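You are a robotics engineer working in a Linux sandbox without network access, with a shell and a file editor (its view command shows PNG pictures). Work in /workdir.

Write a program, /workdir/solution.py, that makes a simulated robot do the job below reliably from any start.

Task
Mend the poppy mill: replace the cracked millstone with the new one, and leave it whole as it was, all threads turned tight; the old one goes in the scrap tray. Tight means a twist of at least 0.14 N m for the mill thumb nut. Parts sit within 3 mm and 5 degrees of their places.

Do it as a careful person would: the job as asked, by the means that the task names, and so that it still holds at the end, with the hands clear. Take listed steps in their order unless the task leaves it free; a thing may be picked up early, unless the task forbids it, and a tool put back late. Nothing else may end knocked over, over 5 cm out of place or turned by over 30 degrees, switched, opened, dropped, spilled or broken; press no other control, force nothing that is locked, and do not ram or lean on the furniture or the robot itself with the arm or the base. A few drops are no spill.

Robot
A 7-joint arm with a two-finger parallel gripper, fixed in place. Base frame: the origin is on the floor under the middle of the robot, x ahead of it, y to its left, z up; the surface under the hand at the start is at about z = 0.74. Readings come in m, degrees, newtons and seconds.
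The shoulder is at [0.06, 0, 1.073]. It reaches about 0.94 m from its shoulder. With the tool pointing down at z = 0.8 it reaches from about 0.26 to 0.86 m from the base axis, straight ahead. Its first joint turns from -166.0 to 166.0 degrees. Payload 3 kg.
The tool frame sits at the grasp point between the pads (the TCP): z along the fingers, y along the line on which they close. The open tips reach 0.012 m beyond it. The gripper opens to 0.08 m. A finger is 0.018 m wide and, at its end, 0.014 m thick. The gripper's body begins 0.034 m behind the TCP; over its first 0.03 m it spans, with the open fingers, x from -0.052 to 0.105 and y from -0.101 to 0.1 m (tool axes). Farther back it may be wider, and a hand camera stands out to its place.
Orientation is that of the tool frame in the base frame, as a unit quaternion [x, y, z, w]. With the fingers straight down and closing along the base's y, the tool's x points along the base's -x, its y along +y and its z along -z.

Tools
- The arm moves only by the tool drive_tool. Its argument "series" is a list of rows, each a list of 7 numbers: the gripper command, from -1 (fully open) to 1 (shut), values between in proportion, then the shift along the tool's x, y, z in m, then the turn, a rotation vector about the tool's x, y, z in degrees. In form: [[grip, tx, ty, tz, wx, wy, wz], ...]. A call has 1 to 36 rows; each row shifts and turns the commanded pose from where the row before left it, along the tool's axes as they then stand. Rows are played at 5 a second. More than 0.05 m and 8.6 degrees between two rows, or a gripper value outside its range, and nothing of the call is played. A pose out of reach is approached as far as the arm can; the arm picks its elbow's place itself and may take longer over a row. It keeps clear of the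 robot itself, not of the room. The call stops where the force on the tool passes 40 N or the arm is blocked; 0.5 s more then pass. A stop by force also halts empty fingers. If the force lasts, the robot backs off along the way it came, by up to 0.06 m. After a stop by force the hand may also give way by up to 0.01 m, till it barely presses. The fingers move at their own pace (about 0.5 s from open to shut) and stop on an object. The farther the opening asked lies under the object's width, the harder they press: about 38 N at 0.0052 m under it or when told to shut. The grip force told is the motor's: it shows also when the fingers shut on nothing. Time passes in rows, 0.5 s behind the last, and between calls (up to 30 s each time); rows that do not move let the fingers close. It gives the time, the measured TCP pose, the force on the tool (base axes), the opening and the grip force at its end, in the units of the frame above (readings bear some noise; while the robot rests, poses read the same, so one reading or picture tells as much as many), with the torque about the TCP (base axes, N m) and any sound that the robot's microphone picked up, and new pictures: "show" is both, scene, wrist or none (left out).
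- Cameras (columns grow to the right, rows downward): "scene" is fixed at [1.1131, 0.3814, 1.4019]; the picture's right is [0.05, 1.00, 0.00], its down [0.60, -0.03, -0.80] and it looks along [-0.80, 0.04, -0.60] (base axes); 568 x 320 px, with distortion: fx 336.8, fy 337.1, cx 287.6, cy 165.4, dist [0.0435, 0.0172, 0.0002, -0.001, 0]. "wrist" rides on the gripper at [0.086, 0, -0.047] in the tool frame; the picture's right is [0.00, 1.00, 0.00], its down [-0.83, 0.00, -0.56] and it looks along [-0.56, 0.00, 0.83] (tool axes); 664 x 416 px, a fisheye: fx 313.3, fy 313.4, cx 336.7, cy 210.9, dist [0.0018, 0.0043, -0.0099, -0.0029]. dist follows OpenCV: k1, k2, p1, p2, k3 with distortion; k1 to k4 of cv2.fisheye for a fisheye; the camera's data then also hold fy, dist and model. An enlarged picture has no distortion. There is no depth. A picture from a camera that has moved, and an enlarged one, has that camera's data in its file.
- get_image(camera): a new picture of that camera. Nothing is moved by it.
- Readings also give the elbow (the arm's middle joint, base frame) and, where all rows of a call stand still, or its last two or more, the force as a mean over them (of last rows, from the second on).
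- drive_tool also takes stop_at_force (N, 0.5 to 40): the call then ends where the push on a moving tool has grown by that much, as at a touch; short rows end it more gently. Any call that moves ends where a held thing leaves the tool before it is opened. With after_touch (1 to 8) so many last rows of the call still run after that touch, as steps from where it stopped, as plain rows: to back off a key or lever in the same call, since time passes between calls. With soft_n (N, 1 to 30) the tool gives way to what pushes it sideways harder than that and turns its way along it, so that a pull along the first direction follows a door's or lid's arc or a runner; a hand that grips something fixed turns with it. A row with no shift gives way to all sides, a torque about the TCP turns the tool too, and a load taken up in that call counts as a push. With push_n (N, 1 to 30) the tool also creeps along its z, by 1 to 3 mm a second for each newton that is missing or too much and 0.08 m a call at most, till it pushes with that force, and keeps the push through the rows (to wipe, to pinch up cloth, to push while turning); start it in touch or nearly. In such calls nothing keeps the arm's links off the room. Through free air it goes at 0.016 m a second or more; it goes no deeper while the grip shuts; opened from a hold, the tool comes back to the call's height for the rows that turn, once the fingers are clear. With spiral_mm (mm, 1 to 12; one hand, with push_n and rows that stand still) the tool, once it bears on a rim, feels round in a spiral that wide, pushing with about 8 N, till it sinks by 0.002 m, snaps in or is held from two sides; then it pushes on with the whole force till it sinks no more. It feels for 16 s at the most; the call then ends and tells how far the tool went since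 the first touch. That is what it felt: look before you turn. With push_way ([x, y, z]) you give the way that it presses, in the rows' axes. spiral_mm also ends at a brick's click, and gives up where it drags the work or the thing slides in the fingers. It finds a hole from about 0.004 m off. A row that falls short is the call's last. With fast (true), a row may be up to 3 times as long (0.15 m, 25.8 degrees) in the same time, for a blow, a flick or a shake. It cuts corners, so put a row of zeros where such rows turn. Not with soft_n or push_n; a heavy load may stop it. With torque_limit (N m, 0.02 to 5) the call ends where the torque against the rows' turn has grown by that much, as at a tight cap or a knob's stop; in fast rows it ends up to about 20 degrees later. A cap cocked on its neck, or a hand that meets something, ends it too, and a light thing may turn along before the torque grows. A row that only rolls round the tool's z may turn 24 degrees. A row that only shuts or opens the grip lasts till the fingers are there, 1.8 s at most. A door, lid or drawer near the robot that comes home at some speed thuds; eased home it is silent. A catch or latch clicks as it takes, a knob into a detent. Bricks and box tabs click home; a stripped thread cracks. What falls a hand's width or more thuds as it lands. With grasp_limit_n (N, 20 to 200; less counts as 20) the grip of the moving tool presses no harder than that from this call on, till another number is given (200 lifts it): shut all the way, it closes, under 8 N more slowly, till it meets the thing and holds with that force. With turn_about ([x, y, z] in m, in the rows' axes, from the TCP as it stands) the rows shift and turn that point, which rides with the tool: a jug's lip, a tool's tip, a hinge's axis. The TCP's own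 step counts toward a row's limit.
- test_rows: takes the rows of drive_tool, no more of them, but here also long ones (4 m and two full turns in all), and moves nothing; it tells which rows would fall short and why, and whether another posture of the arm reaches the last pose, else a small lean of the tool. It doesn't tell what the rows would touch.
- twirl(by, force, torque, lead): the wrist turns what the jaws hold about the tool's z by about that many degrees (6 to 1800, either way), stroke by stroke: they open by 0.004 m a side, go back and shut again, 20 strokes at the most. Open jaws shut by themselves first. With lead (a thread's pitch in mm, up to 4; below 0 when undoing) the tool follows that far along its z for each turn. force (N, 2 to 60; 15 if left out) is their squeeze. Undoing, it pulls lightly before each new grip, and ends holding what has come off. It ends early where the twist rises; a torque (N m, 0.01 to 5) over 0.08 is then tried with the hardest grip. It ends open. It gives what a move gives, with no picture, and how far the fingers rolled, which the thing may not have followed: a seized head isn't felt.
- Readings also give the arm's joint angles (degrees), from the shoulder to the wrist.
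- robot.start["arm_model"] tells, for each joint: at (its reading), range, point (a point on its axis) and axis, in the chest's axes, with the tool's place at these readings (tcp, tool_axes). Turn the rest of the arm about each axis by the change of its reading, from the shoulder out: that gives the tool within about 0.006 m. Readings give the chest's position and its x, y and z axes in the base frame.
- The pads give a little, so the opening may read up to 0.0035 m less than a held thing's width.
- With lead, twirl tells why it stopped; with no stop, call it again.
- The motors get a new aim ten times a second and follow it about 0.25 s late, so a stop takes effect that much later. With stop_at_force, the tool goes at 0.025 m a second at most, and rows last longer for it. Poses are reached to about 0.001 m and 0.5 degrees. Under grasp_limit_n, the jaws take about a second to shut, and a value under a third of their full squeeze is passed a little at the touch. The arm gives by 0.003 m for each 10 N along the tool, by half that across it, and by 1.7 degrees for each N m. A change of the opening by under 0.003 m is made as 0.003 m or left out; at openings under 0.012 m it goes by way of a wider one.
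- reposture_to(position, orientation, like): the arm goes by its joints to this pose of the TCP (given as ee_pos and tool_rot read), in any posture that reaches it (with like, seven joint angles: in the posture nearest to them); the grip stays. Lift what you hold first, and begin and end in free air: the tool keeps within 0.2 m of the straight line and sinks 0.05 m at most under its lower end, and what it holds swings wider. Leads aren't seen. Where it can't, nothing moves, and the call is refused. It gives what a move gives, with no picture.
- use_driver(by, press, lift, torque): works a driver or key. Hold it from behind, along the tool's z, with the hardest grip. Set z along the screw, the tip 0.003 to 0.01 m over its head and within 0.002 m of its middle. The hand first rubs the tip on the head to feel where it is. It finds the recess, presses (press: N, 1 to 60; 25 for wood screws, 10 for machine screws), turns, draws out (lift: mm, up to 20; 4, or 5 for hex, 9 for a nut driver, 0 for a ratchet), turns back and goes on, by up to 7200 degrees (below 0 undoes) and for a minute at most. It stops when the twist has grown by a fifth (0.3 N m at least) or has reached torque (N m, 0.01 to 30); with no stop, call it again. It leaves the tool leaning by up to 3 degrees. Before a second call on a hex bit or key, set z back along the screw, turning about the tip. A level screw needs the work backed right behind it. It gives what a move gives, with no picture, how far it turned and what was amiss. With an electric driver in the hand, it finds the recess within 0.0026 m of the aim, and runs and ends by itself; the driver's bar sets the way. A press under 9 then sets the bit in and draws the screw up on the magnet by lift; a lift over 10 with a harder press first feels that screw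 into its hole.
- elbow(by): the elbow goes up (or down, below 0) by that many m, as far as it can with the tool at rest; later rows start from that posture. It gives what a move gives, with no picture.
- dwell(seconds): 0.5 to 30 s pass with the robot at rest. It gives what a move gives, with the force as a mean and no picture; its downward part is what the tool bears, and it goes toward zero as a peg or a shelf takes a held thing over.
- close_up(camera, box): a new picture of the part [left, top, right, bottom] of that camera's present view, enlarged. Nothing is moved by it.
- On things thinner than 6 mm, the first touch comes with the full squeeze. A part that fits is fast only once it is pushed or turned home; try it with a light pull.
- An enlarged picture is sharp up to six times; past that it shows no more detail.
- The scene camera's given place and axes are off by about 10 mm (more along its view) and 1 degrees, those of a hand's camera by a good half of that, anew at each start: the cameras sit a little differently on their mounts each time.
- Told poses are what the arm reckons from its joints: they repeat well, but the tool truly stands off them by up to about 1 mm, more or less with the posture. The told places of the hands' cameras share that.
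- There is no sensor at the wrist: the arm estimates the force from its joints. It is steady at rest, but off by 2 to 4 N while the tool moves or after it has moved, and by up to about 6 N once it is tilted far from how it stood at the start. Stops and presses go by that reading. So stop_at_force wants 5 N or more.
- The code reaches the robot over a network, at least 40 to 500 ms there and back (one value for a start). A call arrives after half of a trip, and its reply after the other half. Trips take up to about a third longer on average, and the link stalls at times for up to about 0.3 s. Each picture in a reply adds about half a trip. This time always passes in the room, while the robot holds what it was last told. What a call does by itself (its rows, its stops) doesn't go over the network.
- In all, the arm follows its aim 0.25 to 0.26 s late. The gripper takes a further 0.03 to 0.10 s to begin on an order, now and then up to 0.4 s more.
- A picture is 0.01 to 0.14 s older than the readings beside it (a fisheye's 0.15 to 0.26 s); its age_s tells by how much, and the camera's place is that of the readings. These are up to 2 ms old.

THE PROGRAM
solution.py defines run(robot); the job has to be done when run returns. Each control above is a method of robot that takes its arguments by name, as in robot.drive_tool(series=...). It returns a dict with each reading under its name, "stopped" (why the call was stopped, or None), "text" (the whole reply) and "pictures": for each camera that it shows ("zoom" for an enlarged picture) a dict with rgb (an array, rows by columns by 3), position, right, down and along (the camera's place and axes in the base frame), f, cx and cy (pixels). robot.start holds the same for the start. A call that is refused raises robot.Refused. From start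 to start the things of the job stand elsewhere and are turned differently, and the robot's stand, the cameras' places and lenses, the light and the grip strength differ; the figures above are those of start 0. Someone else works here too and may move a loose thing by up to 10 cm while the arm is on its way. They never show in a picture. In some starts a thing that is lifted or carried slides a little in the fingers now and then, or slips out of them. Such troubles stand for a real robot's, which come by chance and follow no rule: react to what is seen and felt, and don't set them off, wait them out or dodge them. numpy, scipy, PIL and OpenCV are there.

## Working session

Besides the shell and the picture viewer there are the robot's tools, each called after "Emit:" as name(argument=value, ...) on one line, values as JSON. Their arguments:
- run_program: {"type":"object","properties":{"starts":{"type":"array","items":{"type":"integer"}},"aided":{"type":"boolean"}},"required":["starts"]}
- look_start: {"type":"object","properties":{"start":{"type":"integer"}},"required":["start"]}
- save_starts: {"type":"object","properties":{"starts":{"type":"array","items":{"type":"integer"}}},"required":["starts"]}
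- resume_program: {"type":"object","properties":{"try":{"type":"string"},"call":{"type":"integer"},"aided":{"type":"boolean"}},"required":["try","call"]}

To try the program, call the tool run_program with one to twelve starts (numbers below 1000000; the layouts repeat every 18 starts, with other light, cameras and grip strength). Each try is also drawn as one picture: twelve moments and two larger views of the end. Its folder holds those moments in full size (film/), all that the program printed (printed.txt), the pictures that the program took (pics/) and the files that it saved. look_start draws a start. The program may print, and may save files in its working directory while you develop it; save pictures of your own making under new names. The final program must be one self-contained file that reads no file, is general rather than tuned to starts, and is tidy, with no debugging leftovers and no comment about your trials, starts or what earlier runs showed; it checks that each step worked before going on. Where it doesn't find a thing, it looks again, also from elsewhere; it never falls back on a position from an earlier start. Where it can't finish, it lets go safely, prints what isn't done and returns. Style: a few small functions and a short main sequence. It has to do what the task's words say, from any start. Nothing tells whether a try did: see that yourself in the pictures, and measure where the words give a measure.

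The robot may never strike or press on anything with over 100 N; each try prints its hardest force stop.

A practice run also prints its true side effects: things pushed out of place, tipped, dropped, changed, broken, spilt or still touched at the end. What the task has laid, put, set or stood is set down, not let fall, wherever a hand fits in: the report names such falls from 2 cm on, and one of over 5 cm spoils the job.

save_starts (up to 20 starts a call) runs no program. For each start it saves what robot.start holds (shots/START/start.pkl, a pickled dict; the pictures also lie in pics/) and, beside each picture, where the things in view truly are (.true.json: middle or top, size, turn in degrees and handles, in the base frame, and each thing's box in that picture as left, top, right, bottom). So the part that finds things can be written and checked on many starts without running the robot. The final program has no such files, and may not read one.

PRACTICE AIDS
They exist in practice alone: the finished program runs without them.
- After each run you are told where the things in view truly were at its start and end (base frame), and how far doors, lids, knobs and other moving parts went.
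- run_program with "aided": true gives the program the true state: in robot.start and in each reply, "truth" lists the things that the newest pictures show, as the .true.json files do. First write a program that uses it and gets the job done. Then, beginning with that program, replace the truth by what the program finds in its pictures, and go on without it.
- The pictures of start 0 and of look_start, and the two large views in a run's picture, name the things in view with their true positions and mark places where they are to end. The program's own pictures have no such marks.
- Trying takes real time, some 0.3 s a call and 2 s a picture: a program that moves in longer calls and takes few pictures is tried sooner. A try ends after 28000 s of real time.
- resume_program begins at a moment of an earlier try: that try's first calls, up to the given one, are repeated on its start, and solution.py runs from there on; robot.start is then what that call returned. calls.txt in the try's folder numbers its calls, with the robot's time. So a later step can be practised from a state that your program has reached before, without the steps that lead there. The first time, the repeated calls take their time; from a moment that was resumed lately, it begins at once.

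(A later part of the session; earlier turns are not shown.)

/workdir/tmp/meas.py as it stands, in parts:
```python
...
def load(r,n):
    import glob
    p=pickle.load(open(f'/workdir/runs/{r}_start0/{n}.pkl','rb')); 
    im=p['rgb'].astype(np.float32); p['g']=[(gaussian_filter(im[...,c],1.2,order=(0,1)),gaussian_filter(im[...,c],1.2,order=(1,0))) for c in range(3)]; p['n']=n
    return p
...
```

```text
truly, at the start (base frame, m): poppy mill middle [0.601, 0.2, 0.82], turned -41.0 degrees; new millstone middle [0.361, 0.413, 0.765], turned -10.0 degrees; brass seed cup middle [0.601, 0.2, 0.853], turned -41.0 degrees; mill crank middle [0.631, 0.188, 0.889], turned -21.0 degrees; mill thumb nut middle [0.601, 0.2, 0.893], turned -41.0 degrees; cracked millstone middle [0.601, 0.2, 0.815], turned -41.0 degrees; scrap top [0.778, -0.013, 0.744], turned -43.0 degrees; small wooden tray middle [0.361, 0.413, 0.746], turned -10.0 degrees
truly, at the end (base frame, m): poppy mill middle [0.601, 0.2, 0.82], turned -41.0 degrees; new millstone middle [0.361, 0.413, 0.765], turned -10.0 degrees; brass seed cup middle [0.601, 0.2, 0.853], turned -41.0 degrees; mill crank middle [0.631, 0.188, 0.889], turned -21.0 degrees; mill thumb nut middle [0.601, 0.2, 0.893], turned -41.0 degrees; cracked millstone middle [0.601, 0.2, 0.815], turned -41.0 degrees; scrap top [0.778, -0.013, 0.744], turned -43.0 degrees; poppy mill leaflet middle [0.788, 0.355, 0.873], turned -46.0 degrees; scrap tray middle [0.778, -0.013, 0.751], turned -43.0 degrees; small wooden tray middle [0.361, 0.413, 0.746], turned -10.0 degrees
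ck: 8.3 | ee_pos: [0.497, -0.0282, 1.2197] | tool_rot: [0.03, 0.991, 0.007, -0.132] | wrist_force: [0.1, -0.1, -1.9] | mean force: [0.76, -0.47, -1.12] | wrist_torque: [0.11, -0.11, 0.07] | finger_gap: 0.0801 | finger_force: 0.1 | joint angles: [39.4, -15.2, -37.4, 107.3, -7.0, 100.0, 7.3] | joints allow a turn about the tool's z of: [110.0, -280.0]
o3 | clock: 10.8 | ee_pos: [0.4697, 0.1517, 1.2186] | tool_rot: [-0.175, 0.976, -0.025, -0.129] | wrist_force: [2.8, -1.1, 0.1] | mean force: [2.23, -0.11, 0.08] | wrist_torque: [0.1, 0.05, 0.07] | finger_gap: 0.0801 | finger_force: 0.1 | joint angles: [50.8, -13.5, -26.7, 107.8, -4.9, 99.4, 5.1] | joints allow a turn about the tool's z of: [110.0, -280.0]
cal | clock: 13.8 | ee_pos: [0.6021, 0.1996, 1.0006] | tool_rot: [-0.175, 0.984, 0.0, 0.0] | wrist_force: [-1.5, 1.5, 0.3] | mean force: [-0.6, 1.51, 0.4] | wrist_torque: [-0.08, -0.32, 0.0] | finger_gap: 0.0801 | finger_force: 0.0 | joint angles: [46.4, 10.4, -27.1, 117.4, 5.9, 53.4, -4.1] | joints allow a turn about the tool's z of: [150.0, -210.0]
cal | clock: 17.4 | ee_pos: [0.6012, 0.2004, 0.9493] | tool_rot: [0.498, 0.867, -0.001, 0.001] | wrist_force: [0.3, 1.0, 0.7] | mean force: [0.41, 0.98, 0.75] | wrist_torque: [0.04, -0.07, 0.1] | finger_gap: 0.0801 | finger_force: 0.1 | joint angles: [54.9, 16.4, -35.7, 119.9, 12.7, 47.3, 71.4] | joints allow a turn about the tool's z of: [70.0, -290.0]
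cal | clock: 21.5 | ee_pos: [0.601, 0.2001, 0.9515] | tool_rot: [-0.344, 0.939, 0.0, 0.0] | wrist_force: [0.0, 1.1, -0.9] | mean force: [-0.08, 1.1, -0.69] | wrist_torque: [0.12, -0.06, -0.03] | finger_gap: 0.0801 | finger_force: 0.1 | joint angles: [42.5, 14.4, -22.9, 119.9, 7.6, 47.0, -25.2] | joints allow a turn about the tool's z of: [170.0, -190.0]
cal | clock: 25.5 | ee_pos: [0.6007, 0.2006, 0.9502] | tool_rot: [0.907, -0.422, 0.001, -0.001] | wrist_force: [0.8, -1.8, 0.8] | mean force: [0.96, -1.25, 0.53] | wrist_torque: [0.21, -0.08, 0.12] | finger_gap: 0.0801 | finger_force: 0.0 | joint angles: [33.8, 13.7, -13.9, 120.2, 4.6, 46.4, -113.0] | joints allow a turn about the tool's z of: [260.0, -100.0]
cal | clock: 28.3 | ee_pos: [0.6018, 0.1993, 0.9702] | tool_rot: [0.839, -0.387, 0.347, 0.161] | wrist_force: [-1.2, 0.5, 2.3] | mean force: [-1.22, 0.63, 1.98] | wrist_torque: [0.09, 0.09, -0.09] | finger_gap: 0.0801 | finger_force: 0.1 | joint angles: [52.0, 12.9, -23.0, 124.0, -55.3, 50.1, -61.2] | joints allow a turn about the tool's z of: [180.0, -150.0]

start 4: the program ran to its end; ended at 28 s after 18 calls; force stops 0; side effects: none; picture: runs/007_start4/film.png
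truly, at the start (base frame, m): poppy mill middle [0.627, 0.19, 0.82], turned -106.0 degrees; new millstone middle [0.399, 0.433, 0.765], turned -13.0 degrees; brass seed cup middle [0.627, 0.19, 0.853], turned -106.0 degrees; mill crank middle [0.63, 0.157, 0.889], turned -86.0 degrees; mill thumb nut middle [0.627, 0.19, 0.893], turned -106.0 degrees; cracked millstone middle [0.627, 0.19, 0.815], turned -106.0 degrees; scrap top [0.865, 0.04, 0.744], turned -45.0 degrees; small wooden tray middle [0.399, 0.433, 0.746], turned -13.0 degrees
truly, at the end (base frame, m): poppy mill middle [0.627, 0.19, 0.82], turned -106.0 degrees; new millstone middle [0.399, 0.433, 0.765], turned -13.0 degrees; brass seed cup middle [0.627, 0.19, 0.853], turned -106.0 degrees; mill crank middle [0.63, 0.157, 0.889], turned -86.0 degrees; mill thumb nut middle [0.627, 0.19, 0.893], turned -106.0 degrees; cracked millstone middle [0.627, 0.19, 0.815], turned -106.0 degrees; scrap top [0.865, 0.04, 0.744], turned -45.0 degrees; poppy mill leaflet middle [0.884, 0.327, 0.873], turned -45.0 degrees; scrap tray middle [0.865, 0.04, 0.751], turned -45.0 degrees; small wooden tray middle [0.399, 0.433, 0.746], turned -13.0 degrees
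-210.0]
o2 | clock: 8.0 | ee_pos: [0.5159, -0.0441, 1.2208] | tool_rot: [0.045, 0.99, 0.007, -0.13] | wrist_force: [-0.2, 1.7, 0.1] | mean force: [-0.1, 1.46, 0.07] | wrist_torque: [0.08, -0.04, 0.02] | finger_gap: 0.08 | finger_force: 0.1 | joint angles: [26.6, -9.6, -29.2, 103.6, -3.7, 99.7, 3.4] | joints allow a turn about the tool's z of: [110.0, -280.0]
o3 | clock: 10.6 | ee_pos: [0.4951, 0.146, 1.219] | tool_rot: [-0.16, 0.979, -0.022, -0.128] | wrist_force: [-0.1, 0.7, 0.3] | mean force: [0.1, 0.69, 0.41] | wrist_torque: [0.39, 0.0, 0.17] | finger_gap: 0.08 | finger_force: 0.0 | joint angles: [35.9, -8.5, -15.8, 103.8, -2.0, 99.3, 2.0] | joints allow a turn about the tool's z of: [110.0, -210.0]
cal | clock: 13.5 | ee_pos: [0.6265, 0.1898, 1.0002] | tool_rot: [-0.16, 0.987, -0.001, -0.001] | wrist_force: [-0.4, 0.6, -0.3] | mean force: [-0.19, 0.63, -0.18] | wrist_torque: [0.08, -0.04, -0.23] | finger_gap: 0.08 | finger_force: 0.1 | joint angles: [38.0, 13.4, -20.5, 112.9, 5.5, 54.7, -3.7] | joints allow a turn about the tool's z of: [150.0, -210.0]
cal | clock: 17.1 | ee_pos: [0.627, 0.19, 0.9499] | tool_rot: [0.511, 0.859, -0.002, -0.002] | wrist_force: [0.4, 0.6, 1.5] | mean force: [0.46, 0.47, 1.33] | wrist_torque: [0.13, 0.09, -0.02] | finger_gap: 0.08 | finger_force: 0.1 | joint angles: [44.5, 18.7, -27.3, 115.0, 11.3, 49.1, 72.3] | joints allow a turn about the tool's z of: [70.0, -290.0]
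cal | clock: 21.3 | ee_pos: [0.6271, 0.1901, 0.9502] | tool_rot: [-0.33, 0.944, -0.001, 0.001] | wrist_force: [-0.2, -0.5, -0.3] | mean force: [-0.11, -0.36, -0.14] | wrist_torque: [0.57, 0.07, -0.14] | finger_gap: 0.08 | finger_force: 0.0 | joint angles: [32.7, 17.0, -14.8, 115.5, 5.6, 48.0, -23.7] | joints allow a turn about the tool's z of: [170.0, -190.0]
cal | clock: 25.3 | ee_pos: [0.6274, 0.1898, 0.95] | tool_rot: [0.9, -0.435, 0.0, 0.0] | wrist_force: [-0.1, -0.3, 0.5] | mean force: [-0.17, -0.13, 0.4] | wrist_torque: [0.17, -0.07, -0.22] | finger_gap: 0.08 | finger_force: 0.1 | joint angles: [20.3, 16.6, -1.9, 115.4, 0.7, 48.0, -110.4] | joints allow a turn about the tool's z of: [260.0, -100.0]
cal | clock: 28.1 | ee_pos: [0.6267, 0.1896, 0.9705] | tool_rot: [0.831, -0.403, 0.347, 0.164] | wrist_force: [-0.8, 0.9, -1.8] | mean force: [-0.9, 0.7, -1.63] | wrist_torque: [0.04, -0.3, -0.06] | finger_gap: 0.08 | finger_force: 0.0 | joint angles: [42.6, 15.3, -15.5, 120.0, -55.7, 51.2, -61.4] | joints allow a turn about the tool's z of: [180.0, -150.0]

start 5: the program ran to its end; ended at 27 s after 18 calls; force stops 0; side effects: none; picture: runs/007_start5/film.png
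truly, at the start (base frame, m): poppy mill middle [0.432, 0.513, 0.82], turned -12.0 degrees; new millstone middle [0.253, 0.738, 0.765], turned -21.0 degrees; brass seed cup middle [0.432, 0.513, 0.853], turned -12.0 degrees; mill crank middle [0.464, 0.517, 0.889], turned 8.0 degrees; mill thumb nut middle [0.432, 0.513, 0.893], turned -12.0 degrees; cracked millstone middle [0.432, 0.513, 0.815], turned -12.0 degrees; scrap top [0.667, 0.204, 0.744], turned -42.0 degrees
truly, at the end (base frame, m): poppy mill middle [0.432, 0.513, 0.82], turned -12.0 degrees; new millstone middle [0.253, 0.738, 0.765], turned -21.0 degrees; brass seed cup middle [0.432, 0.513, 0.853], turned -12.0 degrees; mill crank middle [0.464, 0.517, 0.889], turned 8.0 degrees; mill thumb nut middle [0.432, 0.513, 0.893], turned -12.0 degrees; cracked millstone middle [0.432, 0.513, 0.815], turned -12.0 degrees; scrap top [0.667, 0.204, 0.744], turned -42.0 degrees; small wooden tray middle [0.253, 0.738, 0.746], turned -21.0 degrees; poppy mill leaflet middle [0.796, 0.613, 0.873], turned -58.0 degrees; scrap tray middle [0.667, 0.204, 0.751], turned -42.0 degrees
o2 | clock: 8.0 | ee_pos: [0.1631, 0.4837, 1.219] | tool_rot: [-0.624, 0.77, -0.086, -0.103] | wrist_force: [1.6, -0.9, -0.5] | mean force: [1.34, -0.65, -0.31] | wrist_torque: [0.24, 0.16, 0.13] | finger_gap: 0.0801 | finger_force: 0.1 | joint angles: [42.4, -1.6, 35.1, 96.0, 0.5, 100.8, -0.6] | joints allow a turn about the tool's z of: [120.0, -200.0]
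o3 | clock: 10.6 | ee_pos: [0.3499, 0.3995, 1.2193] | tool_rot: [-0.45, 0.884, -0.057, -0.117] | wrist_force: [1.7, -0.3, -0.1] | mean force: [1.92, -0.49, -0.13] | wrist_torque: [0.07, 0.18, -0.06] | finger_gap: 0.0801 | finger_force: 0.0 | joint angles: [30.4, -2.0, 23.0, 96.6, 0.9, 100.2, -0.6] | joints allow a turn about the tool's z of: [120.0, -200.0]
cal | clock: 13.3 | ee_pos: [0.4328, 0.5133, 1.0004] | tool_rot: [-0.454, 0.891, 0.0, 0.001] | wrist_force: [2.4, -0.6, 0.0] | mean force: [2.42, -0.04, 0.1] | wrist_torque: [0.11, 0.31, 0.06] | finger_gap: 0.0801 | finger_force: 0.0 | joint angles: [33.3, 19.9, 22.9, 104.2, -9.0, 57.5, 5.8] | joints allow a turn about the tool's z of: [120.0, -240.0]
cal | clock: 16.8 | ee_pos: [0.4319, 0.513, 0.9501] | tool_rot: [0.222, 0.975, 0.0, -0.001] | wrist_force: [0.6, -1.3, 1.3] | mean force: [0.54, -1.27, 1.22] | wrist_torque: [0.17, 0.11, 0.07] | finger_gap: 0.0801 | finger_force: 0.1 | joint angles: [43.7, 22.5, 11.2, 106.9, -5.4, 51.1, 83.2] | joints allow a turn about the tool's z of: [40.0, -320.0]
cal | clock: 20.8 | ee_pos: [0.432, 0.5131, 0.9504] | tool_rot: [-0.6, 0.8, -0.001, 0.0] | wrist_force: [1.8, 0.1, 0.6] | mean force: [1.82, 0.0, 0.73] | wrist_torque: [0.09, 0.26, 0.24] | finger_gap: 0.0801 | finger_force: 0.0 | joint angles: [30.3, 24.3, 26.0, 106.7, -13.4, 52.0, -11.1] | joints allow a turn about the tool's z of: [140.0, -220.0]
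cal | clock: 24.6 | ee_pos: [0.4321, 0.5132, 0.9505] | tool_rot: [0.991, -0.136, 0.0, -0.001] | wrist_force: [0.0, -0.2, -0.2] | mean force: [0.21, -0.33, -0.25] | wrist_torque: [0.14, 0.02, 0.01] | finger_gap: 0.0801 | finger_force: 0.1 | joint angles: [17.5, 28.1, 40.7, 106.2, -22.3, 53.7, -96.1] | joints allow a turn about the tool's z of: [230.0, -130.0]
cal | clock: 27.3 | ee_pos: [0.431, 0.5126, 0.9698] | tool_rot: [0.914, -0.129, 0.38, 0.053] | wrist_force: [-0.2, 0.6, -1.7] | mean force: [-0.06, 0.66, -1.49] | wrist_torque: [-0.03, -0.01, -0.08] | finger_gap: 0.0801 | finger_force: 0.1 | joint angles: [39.5, 22.4, 26.7, 111.3, -66.4, 62.0, -59.0] | joints allow a turn about the tool's z of: [180.0, -150.0]

start 6: the program ran to its end; ended at 28 s after 18 calls; force stops 0; side effects: none; picture: runs/007_start6/film.png
truly, at the start (base frame, m): poppy mill middle [0.206, 0.507, 0.82], turned 10.0 degrees; new millstone middle [-0.015, 0.537, 0.765], turned 19.0 degrees; brass seed cup middle [0.206, 0.507, 0.853], turned 10.0 degrees; mill crank middle [0.234, 0.523, 0.889], turned 30.0 degrees; mill thumb nut middle [0.206, 0.507, 0.893], turned 10.0 degrees; cracked millstone middle [0.206, 0.507, 0.815], turned 10.0 degrees; scrap top [0.494, 0.502, 0.744], turned -21.0 degrees; small wooden tray middle [-0.015, 0.537, 0.746], turned 19.0 degrees
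truly, at the end (base frame, m): poppy mill middle [0.206, 0.507, 0.82], turned 10.0 degrees; new millstone middle [-0.015, 0.537, 0.765], turned 19.0 degrees; brass seed cup middle [0.206, 0.507, 0.853], turned 10.0 degrees; mill crank middle [0.234, 0.523, 0.889], turned 30.0 degrees; mill thumb nut middle [0.206, 0.507, 0.893], turned 10.0 degrees; cracked millstone middle [0.206, 0.507, 0.815], turned 10.0 degrees; scrap top [0.494, 0.502, 0.744], turned -21.0 degrees; small wooden tray middle [-0.015, 0.537, 0.746], turned 19.0 degrees; poppy mill leaflet middle [0.361, 0.797, 0.873], turned -7.0 degrees; scrap tray middle [0.494, 0.502, 0.751], turned -21.0 degrees
ock: 9.1 | ee_pos: [0.3101, 0.2954, 1.2208] | tool_rot: [-0.418, 0.899, -0.053, -0.117] | wrist_force: [-0.7, 0.2, 1.6] | mean force: [-0.41, 0.23, 1.15] | wrist_torque: [0.04, -0.08, -0.02] | finger_gap: 0.0799 | finger_force: 0.1 | joint angles: [71.4, -22.1, -17.6, 116.2, -4.9, 99.6, 5.9] | joints allow a turn about the tool's z of: [120.0, -270.0]
o3 | clock: 11.4 | ee_pos: [0.1668, 0.373, 1.2198] | tool_rot: [-0.594, 0.793, -0.079, -0.106] | wrist_force: [1.0, -1.7, 0.4] | mean force: [0.91, -1.51, 0.19] | wrist_torque: [0.28, 0.12, -0.02] | finger_gap: 0.0799 | finger_force: 0.2 | joint angles: [82.0, -20.6, -6.5, 116.0, -1.7, 99.6, 2.4] | joints allow a turn about the tool's z of: [120.0, -250.0]
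cal | clock: 14.1 | ee_pos: [0.2062, 0.5064, 0.9991] | tool_rot: [-0.602, 0.799, -0.001, 0.0] | wrist_force: [0.2, -0.7, 0.2] | mean force: [0.14, -0.56, 0.36] | wrist_torque: [0.07, 0.03, 0.06] | finger_gap: 0.0799 | finger_force: 0.1 | joint angles: [78.9, 1.5, -5.0, 127.9, 0.1, 50.7, -0.2] | joints allow a turn about the tool's z of: [110.0, -200.0]
cal | clock: 17.6 | ee_pos: [0.206, 0.5074, 0.9495] | tool_rot: [0.053, 0.999, -0.002, -0.001] | wrist_force: [-0.5, -1.1, 1.6] | mean force: [-0.15, -1.03, 1.43] | wrist_torque: [0.14, -0.05, 0.1] | finger_gap: 0.0799 | finger_force: 0.1 | joint angles: [78.9, 6.3, -5.0, 130.1, 0.8, 43.9, 79.4] | joints allow a turn about the tool's z of: [40.0, -290.0]
cal | clock: 21.5 | ee_pos: [0.2056, 0.5072, 0.9494] | tool_rot: [0.731, -0.682, 0.001, -0.001] | wrist_force: [0.1, -1.8, 0.4] | mean force: [0.35, -1.76, 0.31] | wrist_torque: [0.19, -0.01, -0.02] | finger_gap: 0.0799 | finger_force: 0.0 | joint angles: [76.6, 6.1, -2.6, 130.4, 0.2, 43.4, -20.1] | joints allow a turn about the tool's z of: [140.0, -190.0]
cal | clock: 25.2 | ee_pos: [0.2058, 0.5073, 0.9495] | tool_rot: [0.999, 0.036, 0.001, -0.001] | wrist_force: [0.1, -2.5, 0.8] | mean force: [0.01, -2.4, 0.83] | wrist_torque: [0.24, -0.01, 0.02] | finger_gap: 0.0799 | finger_force: 0.0 | joint angles: [68.9, 6.1, 5.1, 130.4, -0.9, 43.4, -109.5] | joints allow a turn about the tool's z of: [230.0, -100.0]
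cal | clock: 27.8 | ee_pos: [0.2062, 0.5068, 0.9699] | tool_rot: [0.923, 0.03, 0.383, -0.012] | wrist_force: [1.9, -2.2, -0.7] | mean force: [2.1, -2.18, -0.89] | wrist_torque: [0.27, 0.2, 0.12] | finger_gap: 0.0799 | finger_force: 0.0 | joint angles: [78.4, 5.1, 6.4, 132.8, -61.2, 53.7, -55.5] | joints allow a turn about the tool's z of: [170.0, -150.0]

start 7: the program ran to its end; ended at 29 s after 18 calls; force stops 0; side effects: none; picture: runs/007_start7/film.png
truly, at the start (base frame, m): poppy mill middle [0.637, 0.268, 0.82], turned -45.0 degrees; new millstone middle [0.484, 0.548, 0.765], turned -81.0 degrees; brass seed cup middle [0.637, 0.268, 0.853], turned -45.0 degrees; mill crank middle [0.666, 0.254, 0.889], turned -25.0 degrees; mill thumb nut middle [0.637, 0.268, 0.893], turned -45.0 degrees; cracked millstone middle [0.637, 0.268, 0.815], turned -45.0 degrees; scrap top [0.83, 0.095, 0.744], turned -55.0 degrees
truly, at the end (base frame, m): poppy mill middle [0.637, 0.268, 0.82], turned -45.0 degrees; new millstone middle [0.484, 0.548, 0.765], turned -81.0 degrees; brass seed cup middle [0.637, 0.268, 0.853], turned -45.0 degrees; mill crank middle [0.666, 0.254, 0.889], turned -25.0 degrees; mill thumb nut middle [0.637, 0.268, 0.893], turned -45.0 degrees; cracked millstone middle [0.637, 0.268, 0.815], turned -45.0 degrees; scrap top [0.83, 0.095, 0.744], turned -55.0 degrees; scrap tray middle [0.83, 0.095, 0.751], turned -55.0 degrees; poppy mill leaflet middle [0.928, 0.448, 0.873], turned -43.0 degrees; small wooden tray middle [0.484, 0.548, 0.746], turned -81.0 degrees
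868, 0.3739, 1.2205] | tool_rot: [-0.408, 0.904, -0.053, -0.117] | wrist_force: [1.5, -0.3, -1.3] | mean force: [0.92, 0.05, -1.16] | wrist_torque: [-0.13, 0.01, -0.02] | finger_gap: 0.0799 | finger_force: 0.3 | joint angles: [26.2, -1.5, 22.2, 95.9, 0.5, 100.2, -0.2] | joints allow a turn about the tool's z of: [110.0, -200.0]
o3 | clock: 11.0 | ee_pos: [0.5109, 0.2093, 1.2202] | tool_rot: [-0.217, 0.967, -0.026, -0.13] | wrist_force: [0.4, -0.1, -1.7] | mean force: [0.43, -0.25, -1.31] | wrist_torque: [-0.17, 0.06, 0.01] | finger_gap: 0.0799 | finger_force: 0.1 | joint angles: [14.4, -1.0, 10.3, 95.4, 0.3, 100.8, -0.5] | joints allow a turn about the tool's z of: [110.0, -200.0]
cal | clock: 14.0 | ee_pos: [0.6376, 0.2668, 1.0002] | tool_rot: [-0.216, 0.976, -0.002, 0.001] | wrist_force: [1.6, -1.4, -2.0] | mean force: [1.72, -1.31, -1.52] | wrist_torque: [0.13, 0.16, 0.06] | finger_gap: 0.0799 | finger_force: 0.1 | joint angles: [15.6, 19.2, 10.2, 103.7, -4.3, 57.4, 2.7] | joints allow a turn about the tool's z of: [120.0, -220.0]
cal | clock: 17.8 | ee_pos: [0.6374, 0.2686, 0.9497] | tool_rot: [0.464, 0.886, 0.001, 0.0] | wrist_force: [1.1, -1.2, 0.2] | mean force: [1.24, -1.18, 0.45] | wrist_torque: [-0.03, 0.09, 0.1] | finger_gap: 0.0799 | finger_force: 0.0 | joint angles: [25.5, 22.6, -0.6, 106.2, 0.3, 51.1, 80.0] | joints allow a turn about the tool's z of: [40.0, -320.0]
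cal | clock: 22.0 | ee_pos: [0.6375, 0.2676, 0.9498] | tool_rot: [-0.381, 0.925, -0.001, 0.0] | wrist_force: [-1.1, -0.3, -1.0] | mean force: [-1.0, -0.35, -1.01] | wrist_torque: [-0.01, -0.11, -0.12] | finger_gap: 0.0799 | finger_force: 0.1 | joint angles: [12.1, 23.2, 13.9, 106.1, -7.1, 51.5, -15.3] | joints allow a turn about the tool's z of: [140.0, -220.0]
cal | clock: 26.1 | ee_pos: [0.6365, 0.2683, 0.9494] | tool_rot: [0.924, -0.383, 0.001, -0.002] | wrist_force: [-0.4, -0.5, 0.4] | mean force: [-0.22, -0.48, 0.42] | wrist_torque: [-0.12, -0.29, -0.08] | finger_gap: 0.0799 | finger_force: 0.1 | joint angles: [-0.3, 25.1, 27.8, 106.2, -14.4, 52.1, -100.8] | joints allow a turn about the tool's z of: [230.0, -130.0]
cal | clock: 28.9 | ee_pos: [0.6368, 0.2673, 0.9695] | tool_rot: [0.853, -0.354, 0.353, 0.151] | wrist_force: [-0.9, -1.1, -0.8] | mean force: [-0.61, -0.99, -0.82] | wrist_torque: [-0.26, -0.26, 0.15] | finger_gap: 0.0799 | finger_force: 0.1 | joint angles: [21.3, 21.4, 14.4, 110.8, -62.2, 59.1, -61.2] | joints allow a turn about the tool's z of: [180.0, -150.0]

start 8: the program ran to its end; ended at 30 s after 18 calls; force stops 0; side effects: none; picture: runs/007_start8/film.png
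truly, at the start (base frame, m): poppy mill middle [0.353, 0.493, 0.82], turned -39.0 degrees; new millstone middle [0.009, 0.449, 0.765], turned -11.0 degrees; brass seed cup middle [0.353, 0.493, 0.853], turned -39.0 degrees; mill crank middle [0.384, 0.482, 0.889], turned -19.0 degrees; mill thumb nut middle [0.353, 0.493, 0.893], turned -39.0 degrees; cracked millstone middle [0.353, 0.493, 0.815], turned -39.0 degrees; scrap top [0.579, 0.489, 0.744], turned 21.0 degrees; scrap tray middle [0.579, 0.489, 0.751], turned 21.0 degrees
truly, at the end (base frame, m): poppy mill middle [0.353, 0.493, 0.82], turned -39.0 degrees; new millstone middle [0.009, 0.449, 0.765], turned -11.0 degrees; brass seed cup middle [0.353, 0.493, 0.853], turned -39.0 degrees; mill crank middle [0.384, 0.482, 0.889], turned -19.0 degrees; mill thumb nut middle [0.353, 0.493, 0.893], turned -39.0 degrees; cracked millstone middle [0.353, 0.493, 0.815], turned -39.0 degrees; scrap top [0.579, 0.489, 0.744], turned 21.0 degrees; scrap tray middle [0.579, 0.489, 0.751], turned 21.0 degrees; poppy mill leaflet middle [0.147, 0.774, 0.873], turned 14.0 degrees; small wooden tray middle [0.009, 0.449, 0.746], turned -11.0 degrees
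 8.2 | ee_pos: [0.1113, 0.4309, 1.2212] | tool_rot: [-0.658, 0.742, -0.085, -0.097] | wrist_force: [0.3, -0.5, -0.7] | mean force: [-0.08, -0.19, -0.93] | wrist_torque: [0.08, 0.26, 0.0] | finger_gap: 0.08 | finger_force: 0.1 | joint angles: [64.6, -13.2, 16.2, 108.2, 3.0, 99.3, -3.1] | joints allow a turn about the tool's z of: [120.0, -210.0]
o3 | clock: 10.9 | ee_pos: [0.2811, 0.3725, 1.2201] | tool_rot: [-0.491, 0.861, -0.064, -0.112] | wrist_force: [-0.4, -0.1, -0.9] | mean force: [-0.18, 0.23, -0.85] | wrist_torque: [-0.01, 0.08, 0.03] | finger_gap: 0.08 | finger_force: 0.2 | joint angles: [52.7, -12.8, 5.9, 108.5, 0.9, 99.1, -1.2] | joints allow a turn about the tool's z of: [120.0, -210.0]
cal | clock: 14.1 | ee_pos: [0.353, 0.4927, 0.9993] | tool_rot: [-0.495, 0.869, -0.001, -0.002] | wrist_force: [-0.1, 0.6, -1.1] | mean force: [0.08, 0.71, -1.16] | wrist_torque: [-0.11, -0.03, 0.01] | finger_gap: 0.08 | finger_force: 0.1 | joint angles: [51.5, 8.9, 8.0, 118.3, -1.5, 53.1, 1.0] | joints allow a turn about the tool's z of: [120.0, -210.0]
cal | clock: 18.1 | ee_pos: [0.3529, 0.4935, 0.9495] | tool_rot: [0.18, 0.984, -0.001, -0.002] | wrist_force: [0.1, 0.0, 0.2] | mean force: [0.27, 0.07, 0.13] | wrist_torque: [0.02, 0.02, -0.1] | finger_gap: 0.08 | finger_force: 0.0 | joint angles: [61.0, 13.0, -1.8, 120.6, 0.8, 46.5, 79.4] | joints allow a turn about the tool's z of: [40.0, -320.0]
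cal | clock: 22.6 | ee_pos: [0.3532, 0.4935, 0.95] | tool_rot: [-0.637, 0.77, -0.001, 0.003] | wrist_force: [-0.3, -0.2, -1.5] | mean force: [-0.38, -0.21, -1.63] | wrist_torque: [-0.03, 0.03, -0.02] | finger_gap: 0.08 | finger_force: 0.0 | joint angles: [49.6, 13.0, 10.0, 120.9, -3.4, 46.0, -17.5] | joints allow a turn about the tool's z of: [140.0, -220.0]
cal | clock: 26.7 | ee_pos: [0.3525, 0.4937, 0.9501] | tool_rot: [0.995, -0.095, -0.002, 0.001] | wrist_force: [-1.6, 0.3, -1.3] | mean force: [-1.42, 0.34, -1.38] | wrist_torque: [-0.08, -0.07, -0.12] | finger_gap: 0.08 | finger_force: 0.1 | joint angles: [42.5, 13.6, 17.3, 120.6, -5.3, 46.7, -106.1] | joints allow a turn about the tool's z of: [230.0, -130.0]
cal | clock: 29.8 | ee_pos: [0.3529, 0.4925, 0.9696] | tool_rot: [0.919, -0.087, 0.382, 0.035] | wrist_force: [0.8, 0.9, -1.6] | mean force: [0.73, 0.64, -1.51] | wrist_torque: [-0.13, -0.26, 0.0] | finger_gap: 0.08 | finger_force: 0.1 | joint angles: [58.7, 11.7, 11.0, 124.1, -61.8, 55.3, -57.5] | joints allow a turn about the tool's z of: [170.0, -150.0]

start 9: the program ran to its end; ended at 31 s after 18 calls; force stops 0; side effects: none; picture: runs/007_start9/film.png
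truly, at the start (base frame, m): poppy mill middle [0.278, 0.545, 0.82], turned -44.0 degrees; new millstone middle [-0.015, 0.707, 0.765], turned -61.0 degrees; brass seed cup middle [0.278, 0.545, 0.853], turned -44.0 degrees; mill crank middle [0.307, 0.532, 0.889], turned -24.0 degrees; mill thumb nut middle [0.278, 0.545, 0.893], turned -44.0 degrees; cracked millstone middle [0.278, 0.545, 0.815], turned -44.0 degrees; scrap top [0.502, 0.372, 0.744], turned -70.0 degrees; poppy mill leaflet middle [0.377, 0.739, 0.873], turned -49.0 degrees
truly, at the end (base frame, m): poppy mill middle [0.278, 0.545, 0.82], turned -44.0 degrees; new millstone middle [-0.015, 0.707, 0.765], turned -61.0 degrees; brass seed cup middle [0.278, 0.545, 0.853], turned -44.0 degrees; mill crank middle [0.307, 0.532, 0.889], turned -24.0 degrees; mill thumb nut middle [0.278, 0.545, 0.893], turned -44.0 degrees; cracked millstone middle [0.278, 0.545, 0.815], turned -44.0 degrees; scrap top [0.502, 0.372, 0.744], turned -70.0 degrees; poppy mill leaflet middle [0.377, 0.739, 0.873], turned -49.0 degrees; scrap tray middle [0.502, 0.372, 0.751], turned -70.0 degrees; small wooden tray middle [-0.015, 0.707, 0.746], turned -61.0 degrees
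210.0]
o2 | clock: 9.6 | ee_pos: [0.3809, 0.3113, 1.2181] | tool_rot: [-0.374, 0.918, -0.046, -0.124] | wrist_force: [-0.6, 2.8, 1.0] | mean force: [-0.53, 2.36, 0.86] | wrist_torque: [-0.32, -0.05, 0.01] | finger_gap: 0.08 | finger_force: 0.1 | joint angles: [63.0, -10.6, -17.1, 106.0, -2.1, 99.3, 2.2] | joints allow a turn about the tool's z of: [120.0, -260.0]
o3 | clock: 12.4 | ee_pos: [0.226, 0.4155, 1.2192] | tool_rot: [-0.556, 0.821, -0.074, -0.106] | wrist_force: [-0.1, 0.5, 0.7] | mean force: [0.29, 0.86, 0.52] | wrist_torque: [-0.05, -0.01, 0.01] | finger_gap: 0.08 | finger_force: 0.0 | joint angles: [76.3, -10.3, -7.2, 106.0, -1.2, 99.1, 1.2] | joints allow a turn about the tool's z of: [120.0, -210.0]
cal | clock: 15.6 | ee_pos: [0.2782, 0.5446, 0.9997] | tool_rot: [-0.56, 0.829, 0.0, 0.0] | wrist_force: [-0.4, 0.1, 0.0] | mean force: [-0.69, 0.39, 0.6] | wrist_torque: [-0.09, -0.08, -0.02] | finger_gap: 0.08 | finger_force: 0.1 | joint angles: [73.1, 10.9, -5.1, 115.5, 1.2, 53.7, -0.7] | joints allow a turn about the tool's z of: [120.0, -210.0]
cal | clock: 19.4 | ee_pos: [0.2777, 0.5449, 0.95] | tool_rot: [0.104, 0.995, -0.001, 0.0] | wrist_force: [-0.5, 0.6, 1.8] | mean force: [-0.5, 0.74, 1.95] | wrist_torque: [-0.07, 0.0, 0.1] | finger_gap: 0.08 | finger_force: 0.0 | joint angles: [81.6, 15.3, -13.8, 117.8, 4.9, 47.5, 76.7] | joints allow a turn about the tool's z of: [70.0, -290.0]
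cal | clock: 23.7 | ee_pos: [0.2779, 0.5446, 0.9499] | tool_rot: [-0.695, 0.719, -0.002, -0.001] | wrist_force: [-0.6, 1.8, 1.4] | mean force: [-0.37, 1.73, 1.33] | wrist_torque: [-0.21, -0.06, 0.04] | finger_gap: 0.08 | finger_force: 0.1 | joint angles: [70.6, 14.9, -2.5, 117.8, 0.7, 47.5, -20.3] | joints allow a turn about the tool's z of: [170.0, -190.0]
cal | clock: 28.0 | ee_pos: [0.2775, 0.5447, 0.9498] | tool_rot: [1.0, -0.016, -0.001, -0.002] | wrist_force: [-1.8, 0.6, 0.7] | mean force: [-1.59, 0.8, 0.84] | wrist_torque: [-0.09, -0.08, 0.07] | finger_gap: 0.08 | finger_force: 0.1 | joint angles: [60.9, 14.9, 7.5, 118.1, -2.4, 47.0, -108.3] | joints allow a turn about the tool's z of: [260.0, -100.0]
cal | clock: 31.0 | ee_pos: [0.2786, 0.5449, 0.9703] | tool_rot: [0.923, -0.014, 0.383, 0.005] | wrist_force: [-2.6, 0.5, 1.1] | mean force: [-2.26, 0.27, 1.11] | wrist_torque: [0.16, -0.16, 0.12] | finger_gap: 0.08 | finger_force: 0.2 | joint angles: [77.9, 13.4, 0.0, 121.6, -59.6, 53.8, -59.3] | joints allow a turn about the tool's z of: [180.0, -150.0]

start 10: the program ran to its end; ended at 30 s after 18 calls; force stops 0; side effects: none; picture: runs/007_start10/film.png
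truly, at the start (base frame, m): poppy mill middle [0.707, 0.074, 0.82], turned -54.0 degrees; new millstone middle [0.536, 0.26, 0.765], turned -64.0 degrees; brass seed cup middle [0.707, 0.074, 0.853], turned -54.0 degrees; mill crank middle [0.733, 0.056, 0.889], turned -34.0 degrees; mill thumb nut middle [0.707, 0.074, 0.893], turned -54.0 degrees; cracked millstone middle [0.707, 0.074, 0.815], turned -54.0 degrees; scrap top [0.958, -0.005, 0.744], turned -40.0 degrees
truly, at the end (base frame, m): poppy mill middle [0.707, 0.074, 0.82], turned -54.0 degrees; new millstone middle [0.536, 0.26, 0.765], turned -64.0 degrees; brass seed cup middle [0.707, 0.074, 0.853], turned -54.0 degrees; mill crank middle [0.733, 0.056, 0.889], turned -34.0 degrees; mill thumb nut middle [0.707, 0.074, 0.893], turned -54.0 degrees; cracked millstone middle [0.707, 0.074, 0.815], turned -54.0 degrees; scrap top [0.958, -0.005, 0.744], turned -40.0 degrees; small wooden tray middle [0.536, 0.26, 0.746], turned -64.0 degrees; scrap tray middle [0.958, -0.005, 0.751], turned -40.0 degrees; poppy mill leaflet middle [0.938, 0.356, 0.873], turned -45.0 degrees
0.4987, 0.2587, 1.2203] | tool_rot: [-0.262, 0.956, -0.034, -0.126] | wrist_force: [-1.0, -1.7, -0.6] | mean force: [-0.88, -1.34, -0.31] | wrist_torque: [0.15, -0.08, -0.04] | finger_gap: 0.0801 | finger_force: 0.0 | joint angles: [11.6, 1.3, 19.1, 92.7, -0.3, 101.1, 0.1] | joints allow a turn about the tool's z of: [110.0, -200.0]
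o3 | clock: 11.6 | ee_pos: [0.5685, 0.0585, 1.22] | tool_rot: [-0.058, 0.99, -0.007, -0.129] | wrist_force: [-0.5, -1.0, -0.2] | mean force: [-0.16, -1.0, -0.25] | wrist_torque: [0.04, 0.06, -0.15] | finger_gap: 0.0801 | finger_force: 0.1 | joint angles: [-0.2, 1.6, 6.9, 92.3, -0.1, 101.0, 0.0] | joints allow a turn about the tool's z of: [110.0, -200.0]
cal | clock: 14.7 | ee_pos: [0.7066, 0.073, 0.9999] | tool_rot: [-0.058, 0.998, -0.001, -0.002] | wrist_force: [0.0, -1.1, 0.4] | mean force: [0.2, -1.15, -0.33] | wrist_torque: [-0.07, 0.13, -0.11] | finger_gap: 0.0801 | finger_force: 0.0 | joint angles: [0.8, 21.6, 6.4, 99.9, -2.8, 58.8, 1.5] | joints allow a turn about the tool's z of: [120.0, -220.0]
cal | clock: 18.6 | ee_pos: [0.7073, 0.0744, 0.9506] | tool_rot: [0.597, 0.802, -0.002, 0.002] | wrist_force: [0.1, -1.0, -0.4] | mean force: [-0.01, -0.7, -0.11] | wrist_torque: [-0.03, 0.04, -0.04] | finger_gap: 0.0801 | finger_force: 0.1 | joint angles: [11.3, 25.0, -5.2, 102.3, 2.4, 52.7, 78.4] | joints allow a turn about the tool's z of: [70.0, -320.0]
cal | clock: 22.9 | ee_pos: [0.7071, 0.0743, 0.9503] | tool_rot: [-0.229, 0.973, 0.003, -0.001] | wrist_force: [-0.5, -1.2, -0.1] | mean force: [-0.44, -1.04, -0.25] | wrist_torque: [0.01, -0.05, -0.1] | finger_gap: 0.0801 | finger_force: 0.0 | joint angles: [-2.3, 25.3, 9.8, 102.2, -4.9, 53.0, -16.9] | joints allow a turn about the tool's z of: [170.0, -220.0]
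cal | clock: 27.0 | ee_pos: [0.7074, 0.0743, 0.9505] | tool_rot: [0.849, -0.528, 0.003, 0.001] | wrist_force: [-0.4, -2.1, -1.0] | mean force: [-0.09, -1.35, -0.98] | wrist_torque: [0.14, -0.02, -0.01] | finger_gap: 0.0801 | finger_force: 0.2 | joint angles: [-15.9, 27.2, 25.3, 102.3, -14.4, 53.5, -100.7] | joints allow a turn about the tool's z of: [230.0, -130.0]
cal | clock: 29.9 | ee_pos: [0.7065, 0.0738, 0.9697] | tool_rot: [0.787, -0.486, 0.324, 0.199] | wrist_force: [0.6, 0.2, 1.4] | mean force: [0.8, -0.21, 1.38] | wrist_torque: [-0.05, 0.32, -0.18] | finger_gap: 0.0801 | finger_force: 0.0 | joint angles: [5.8, 23.1, 10.9, 107.9, -60.8, 58.2, -62.6] | joints allow a turn about the tool's z of: [180.0, -150.0]

start 11: the program ran to its end; ended at 28 s after 18 calls; force stops 0; side effects: none; picture: runs/007_start11/film.png
truly, at the start (base frame, m): poppy mill middle [0.319, 0.526, 0.82], turned 26.0 degrees; new millstone middle [0.044, 0.555, 0.765], turned -3.0 degrees; brass seed cup middle [0.319, 0.526, 0.853], turned 26.0 degrees; mill crank middle [0.342, 0.549, 0.889], turned 46.0 degrees; mill thumb nut middle [0.319, 0.526, 0.893], turned 26.0 degrees; cracked millstone middle [0.319, 0.526, 0.815], turned 26.0 degrees; scrap top [0.59, 0.429, 0.744], turned 33.0 degrees; scrap tray middle [0.59, 0.429, 0.751], turned 33.0 degrees
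truly, at the end (base frame, m): poppy mill middle [0.319, 0.526, 0.82], turned 26.0 degrees; new millstone middle [0.044, 0.555, 0.765], turned -3.0 degrees; brass seed cup middle [0.319, 0.526, 0.853], turned 26.0 degrees; mill crank middle [0.342, 0.549, 0.889], turned 46.0 degrees; mill thumb nut middle [0.319, 0.526, 0.893], turned 26.0 degrees; cracked millstone middle [0.319, 0.526, 0.815], turned 26.0 degrees; scrap top [0.59, 0.429, 0.744], turned 33.0 degrees; poppy mill leaflet middle [0.314, 0.8, 0.873], turned -10.0 degrees; small wooden tray middle [0.044, 0.555, 0.746], turned -3.0 degrees; scrap tray middle [0.59, 0.429, 0.751], turned 33.0 degrees
20.0, -210.0]
o2 | clock: 7.8 | ee_pos: [0.0767, 0.4455, 1.2192] | tool_rot: [-0.687, 0.715, -0.091, -0.094] | wrist_force: [0.0, 1.4, 2.3] | mean force: [-0.51, 1.46, 2.1] | wrist_torque: [-0.04, 0.11, 0.09] | finger_gap: 0.08 | finger_force: 0.0 | joint angles: [60.0, -11.6, 24.8, 106.2, 3.9, 99.4, -3.9] | joints allow a turn about the tool's z of: [120.0, -210.0]
o3 | clock: 10.4 | ee_pos: [0.2575, 0.4003, 1.22] | tool_rot: [-0.527, 0.84, -0.071, -0.113] | wrist_force: [-0.1, -0.2, 1.2] | mean force: [0.4, -0.52, 1.42] | wrist_torque: [0.08, 0.31, 0.0] | finger_gap: 0.08 | finger_force: 0.0 | joint angles: [48.2, -10.4, 14.0, 105.7, 1.8, 99.7, -2.4] | joints allow a turn about the tool's z of: [120.0, -210.0]
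cal | clock: 13.4 | ee_pos: [0.32, 0.5266, 1.001] | tool_rot: [-0.524, 0.852, 0.001, 0.001] | wrist_force: [0.2, -0.3, 0.8] | mean force: [0.78, -0.07, 0.25] | wrist_torque: [-0.13, 0.17, -0.04] | finger_gap: 0.08 | finger_force: 0.2 | joint angles: [52.6, 11.0, 11.5, 115.4, -2.7, 53.8, 2.3] | joints allow a turn about the tool's z of: [120.0, -210.0]
cal | clock: 17.0 | ee_pos: [0.3197, 0.5257, 0.95] | tool_rot: [0.137, 0.991, -0.002, 0.001] | wrist_force: [0.8, -0.1, 0.2] | mean force: [0.69, -0.16, 0.25] | wrist_torque: [-0.06, 0.38, 0.24] | finger_gap: 0.08 | finger_force: 0.1 | joint angles: [59.2, 14.9, 4.7, 117.8, -1.8, 47.4, 80.7] | joints allow a turn about the tool's z of: [40.0, -320.0]
cal | clock: 21.2 | ee_pos: [0.3181, 0.5264, 0.95] | tool_rot: [-0.666, 0.746, 0.003, 0.001] | wrist_force: [0.8, 0.7, 1.2] | mean force: [0.86, 0.48, 1.02] | wrist_torque: [-0.06, 0.31, 0.09] | finger_gap: 0.08 | finger_force: 0.1 | joint angles: [46.9, 15.4, 17.5, 118.1, -5.9, 47.1, -15.7] | joints allow a turn about the tool's z of: [140.0, -220.0]
cal | clock: 25.2 | ee_pos: [0.3196, 0.5258, 0.9498] | tool_rot: [0.999, -0.051, 0.003, 0.0] | wrist_force: [0.2, -0.6, 0.8] | mean force: [0.22, -0.43, 0.85] | wrist_torque: [-0.05, 0.13, 0.09] | finger_gap: 0.08 | finger_force: 0.2 | joint angles: [38.0, 16.5, 26.8, 117.9, -10.3, 47.6, -103.3] | joints allow a turn about the tool's z of: [230.0, -130.0]
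cal | clock: 28.1 | ee_pos: [0.3197, 0.5261, 0.9695] | tool_rot: [0.923, -0.052, 0.381, 0.022] | wrist_force: [-0.3, 2.7, 2.0] | mean force: [-0.29, 2.66, 1.83] | wrist_torque: [0.09, 0.27, -0.04] | finger_gap: 0.08 | finger_force: 0.2 | joint angles: [56.2, 14.2, 18.3, 121.1, -62.9, 57.2, -57.8] | joints allow a turn about the tool's z of: [170.0, -150.0]
```

```bash
cd /workdir
python3 - <<'EOF'
import pickle,cv2,numpy as np
ims=[cv2.resize(pickle.load(open(f'runs/007_start{i}/data.pkl','rb'))['o3']['rgb'],(498,312)) for i in range(12)]
cv2.imwrite('tmp/a.png',np.vstack([np.hstack(ims[4*j:4*j+4]) for j in range(3)])[:,:,::-1])
EOF
```

```text
(no output)
```

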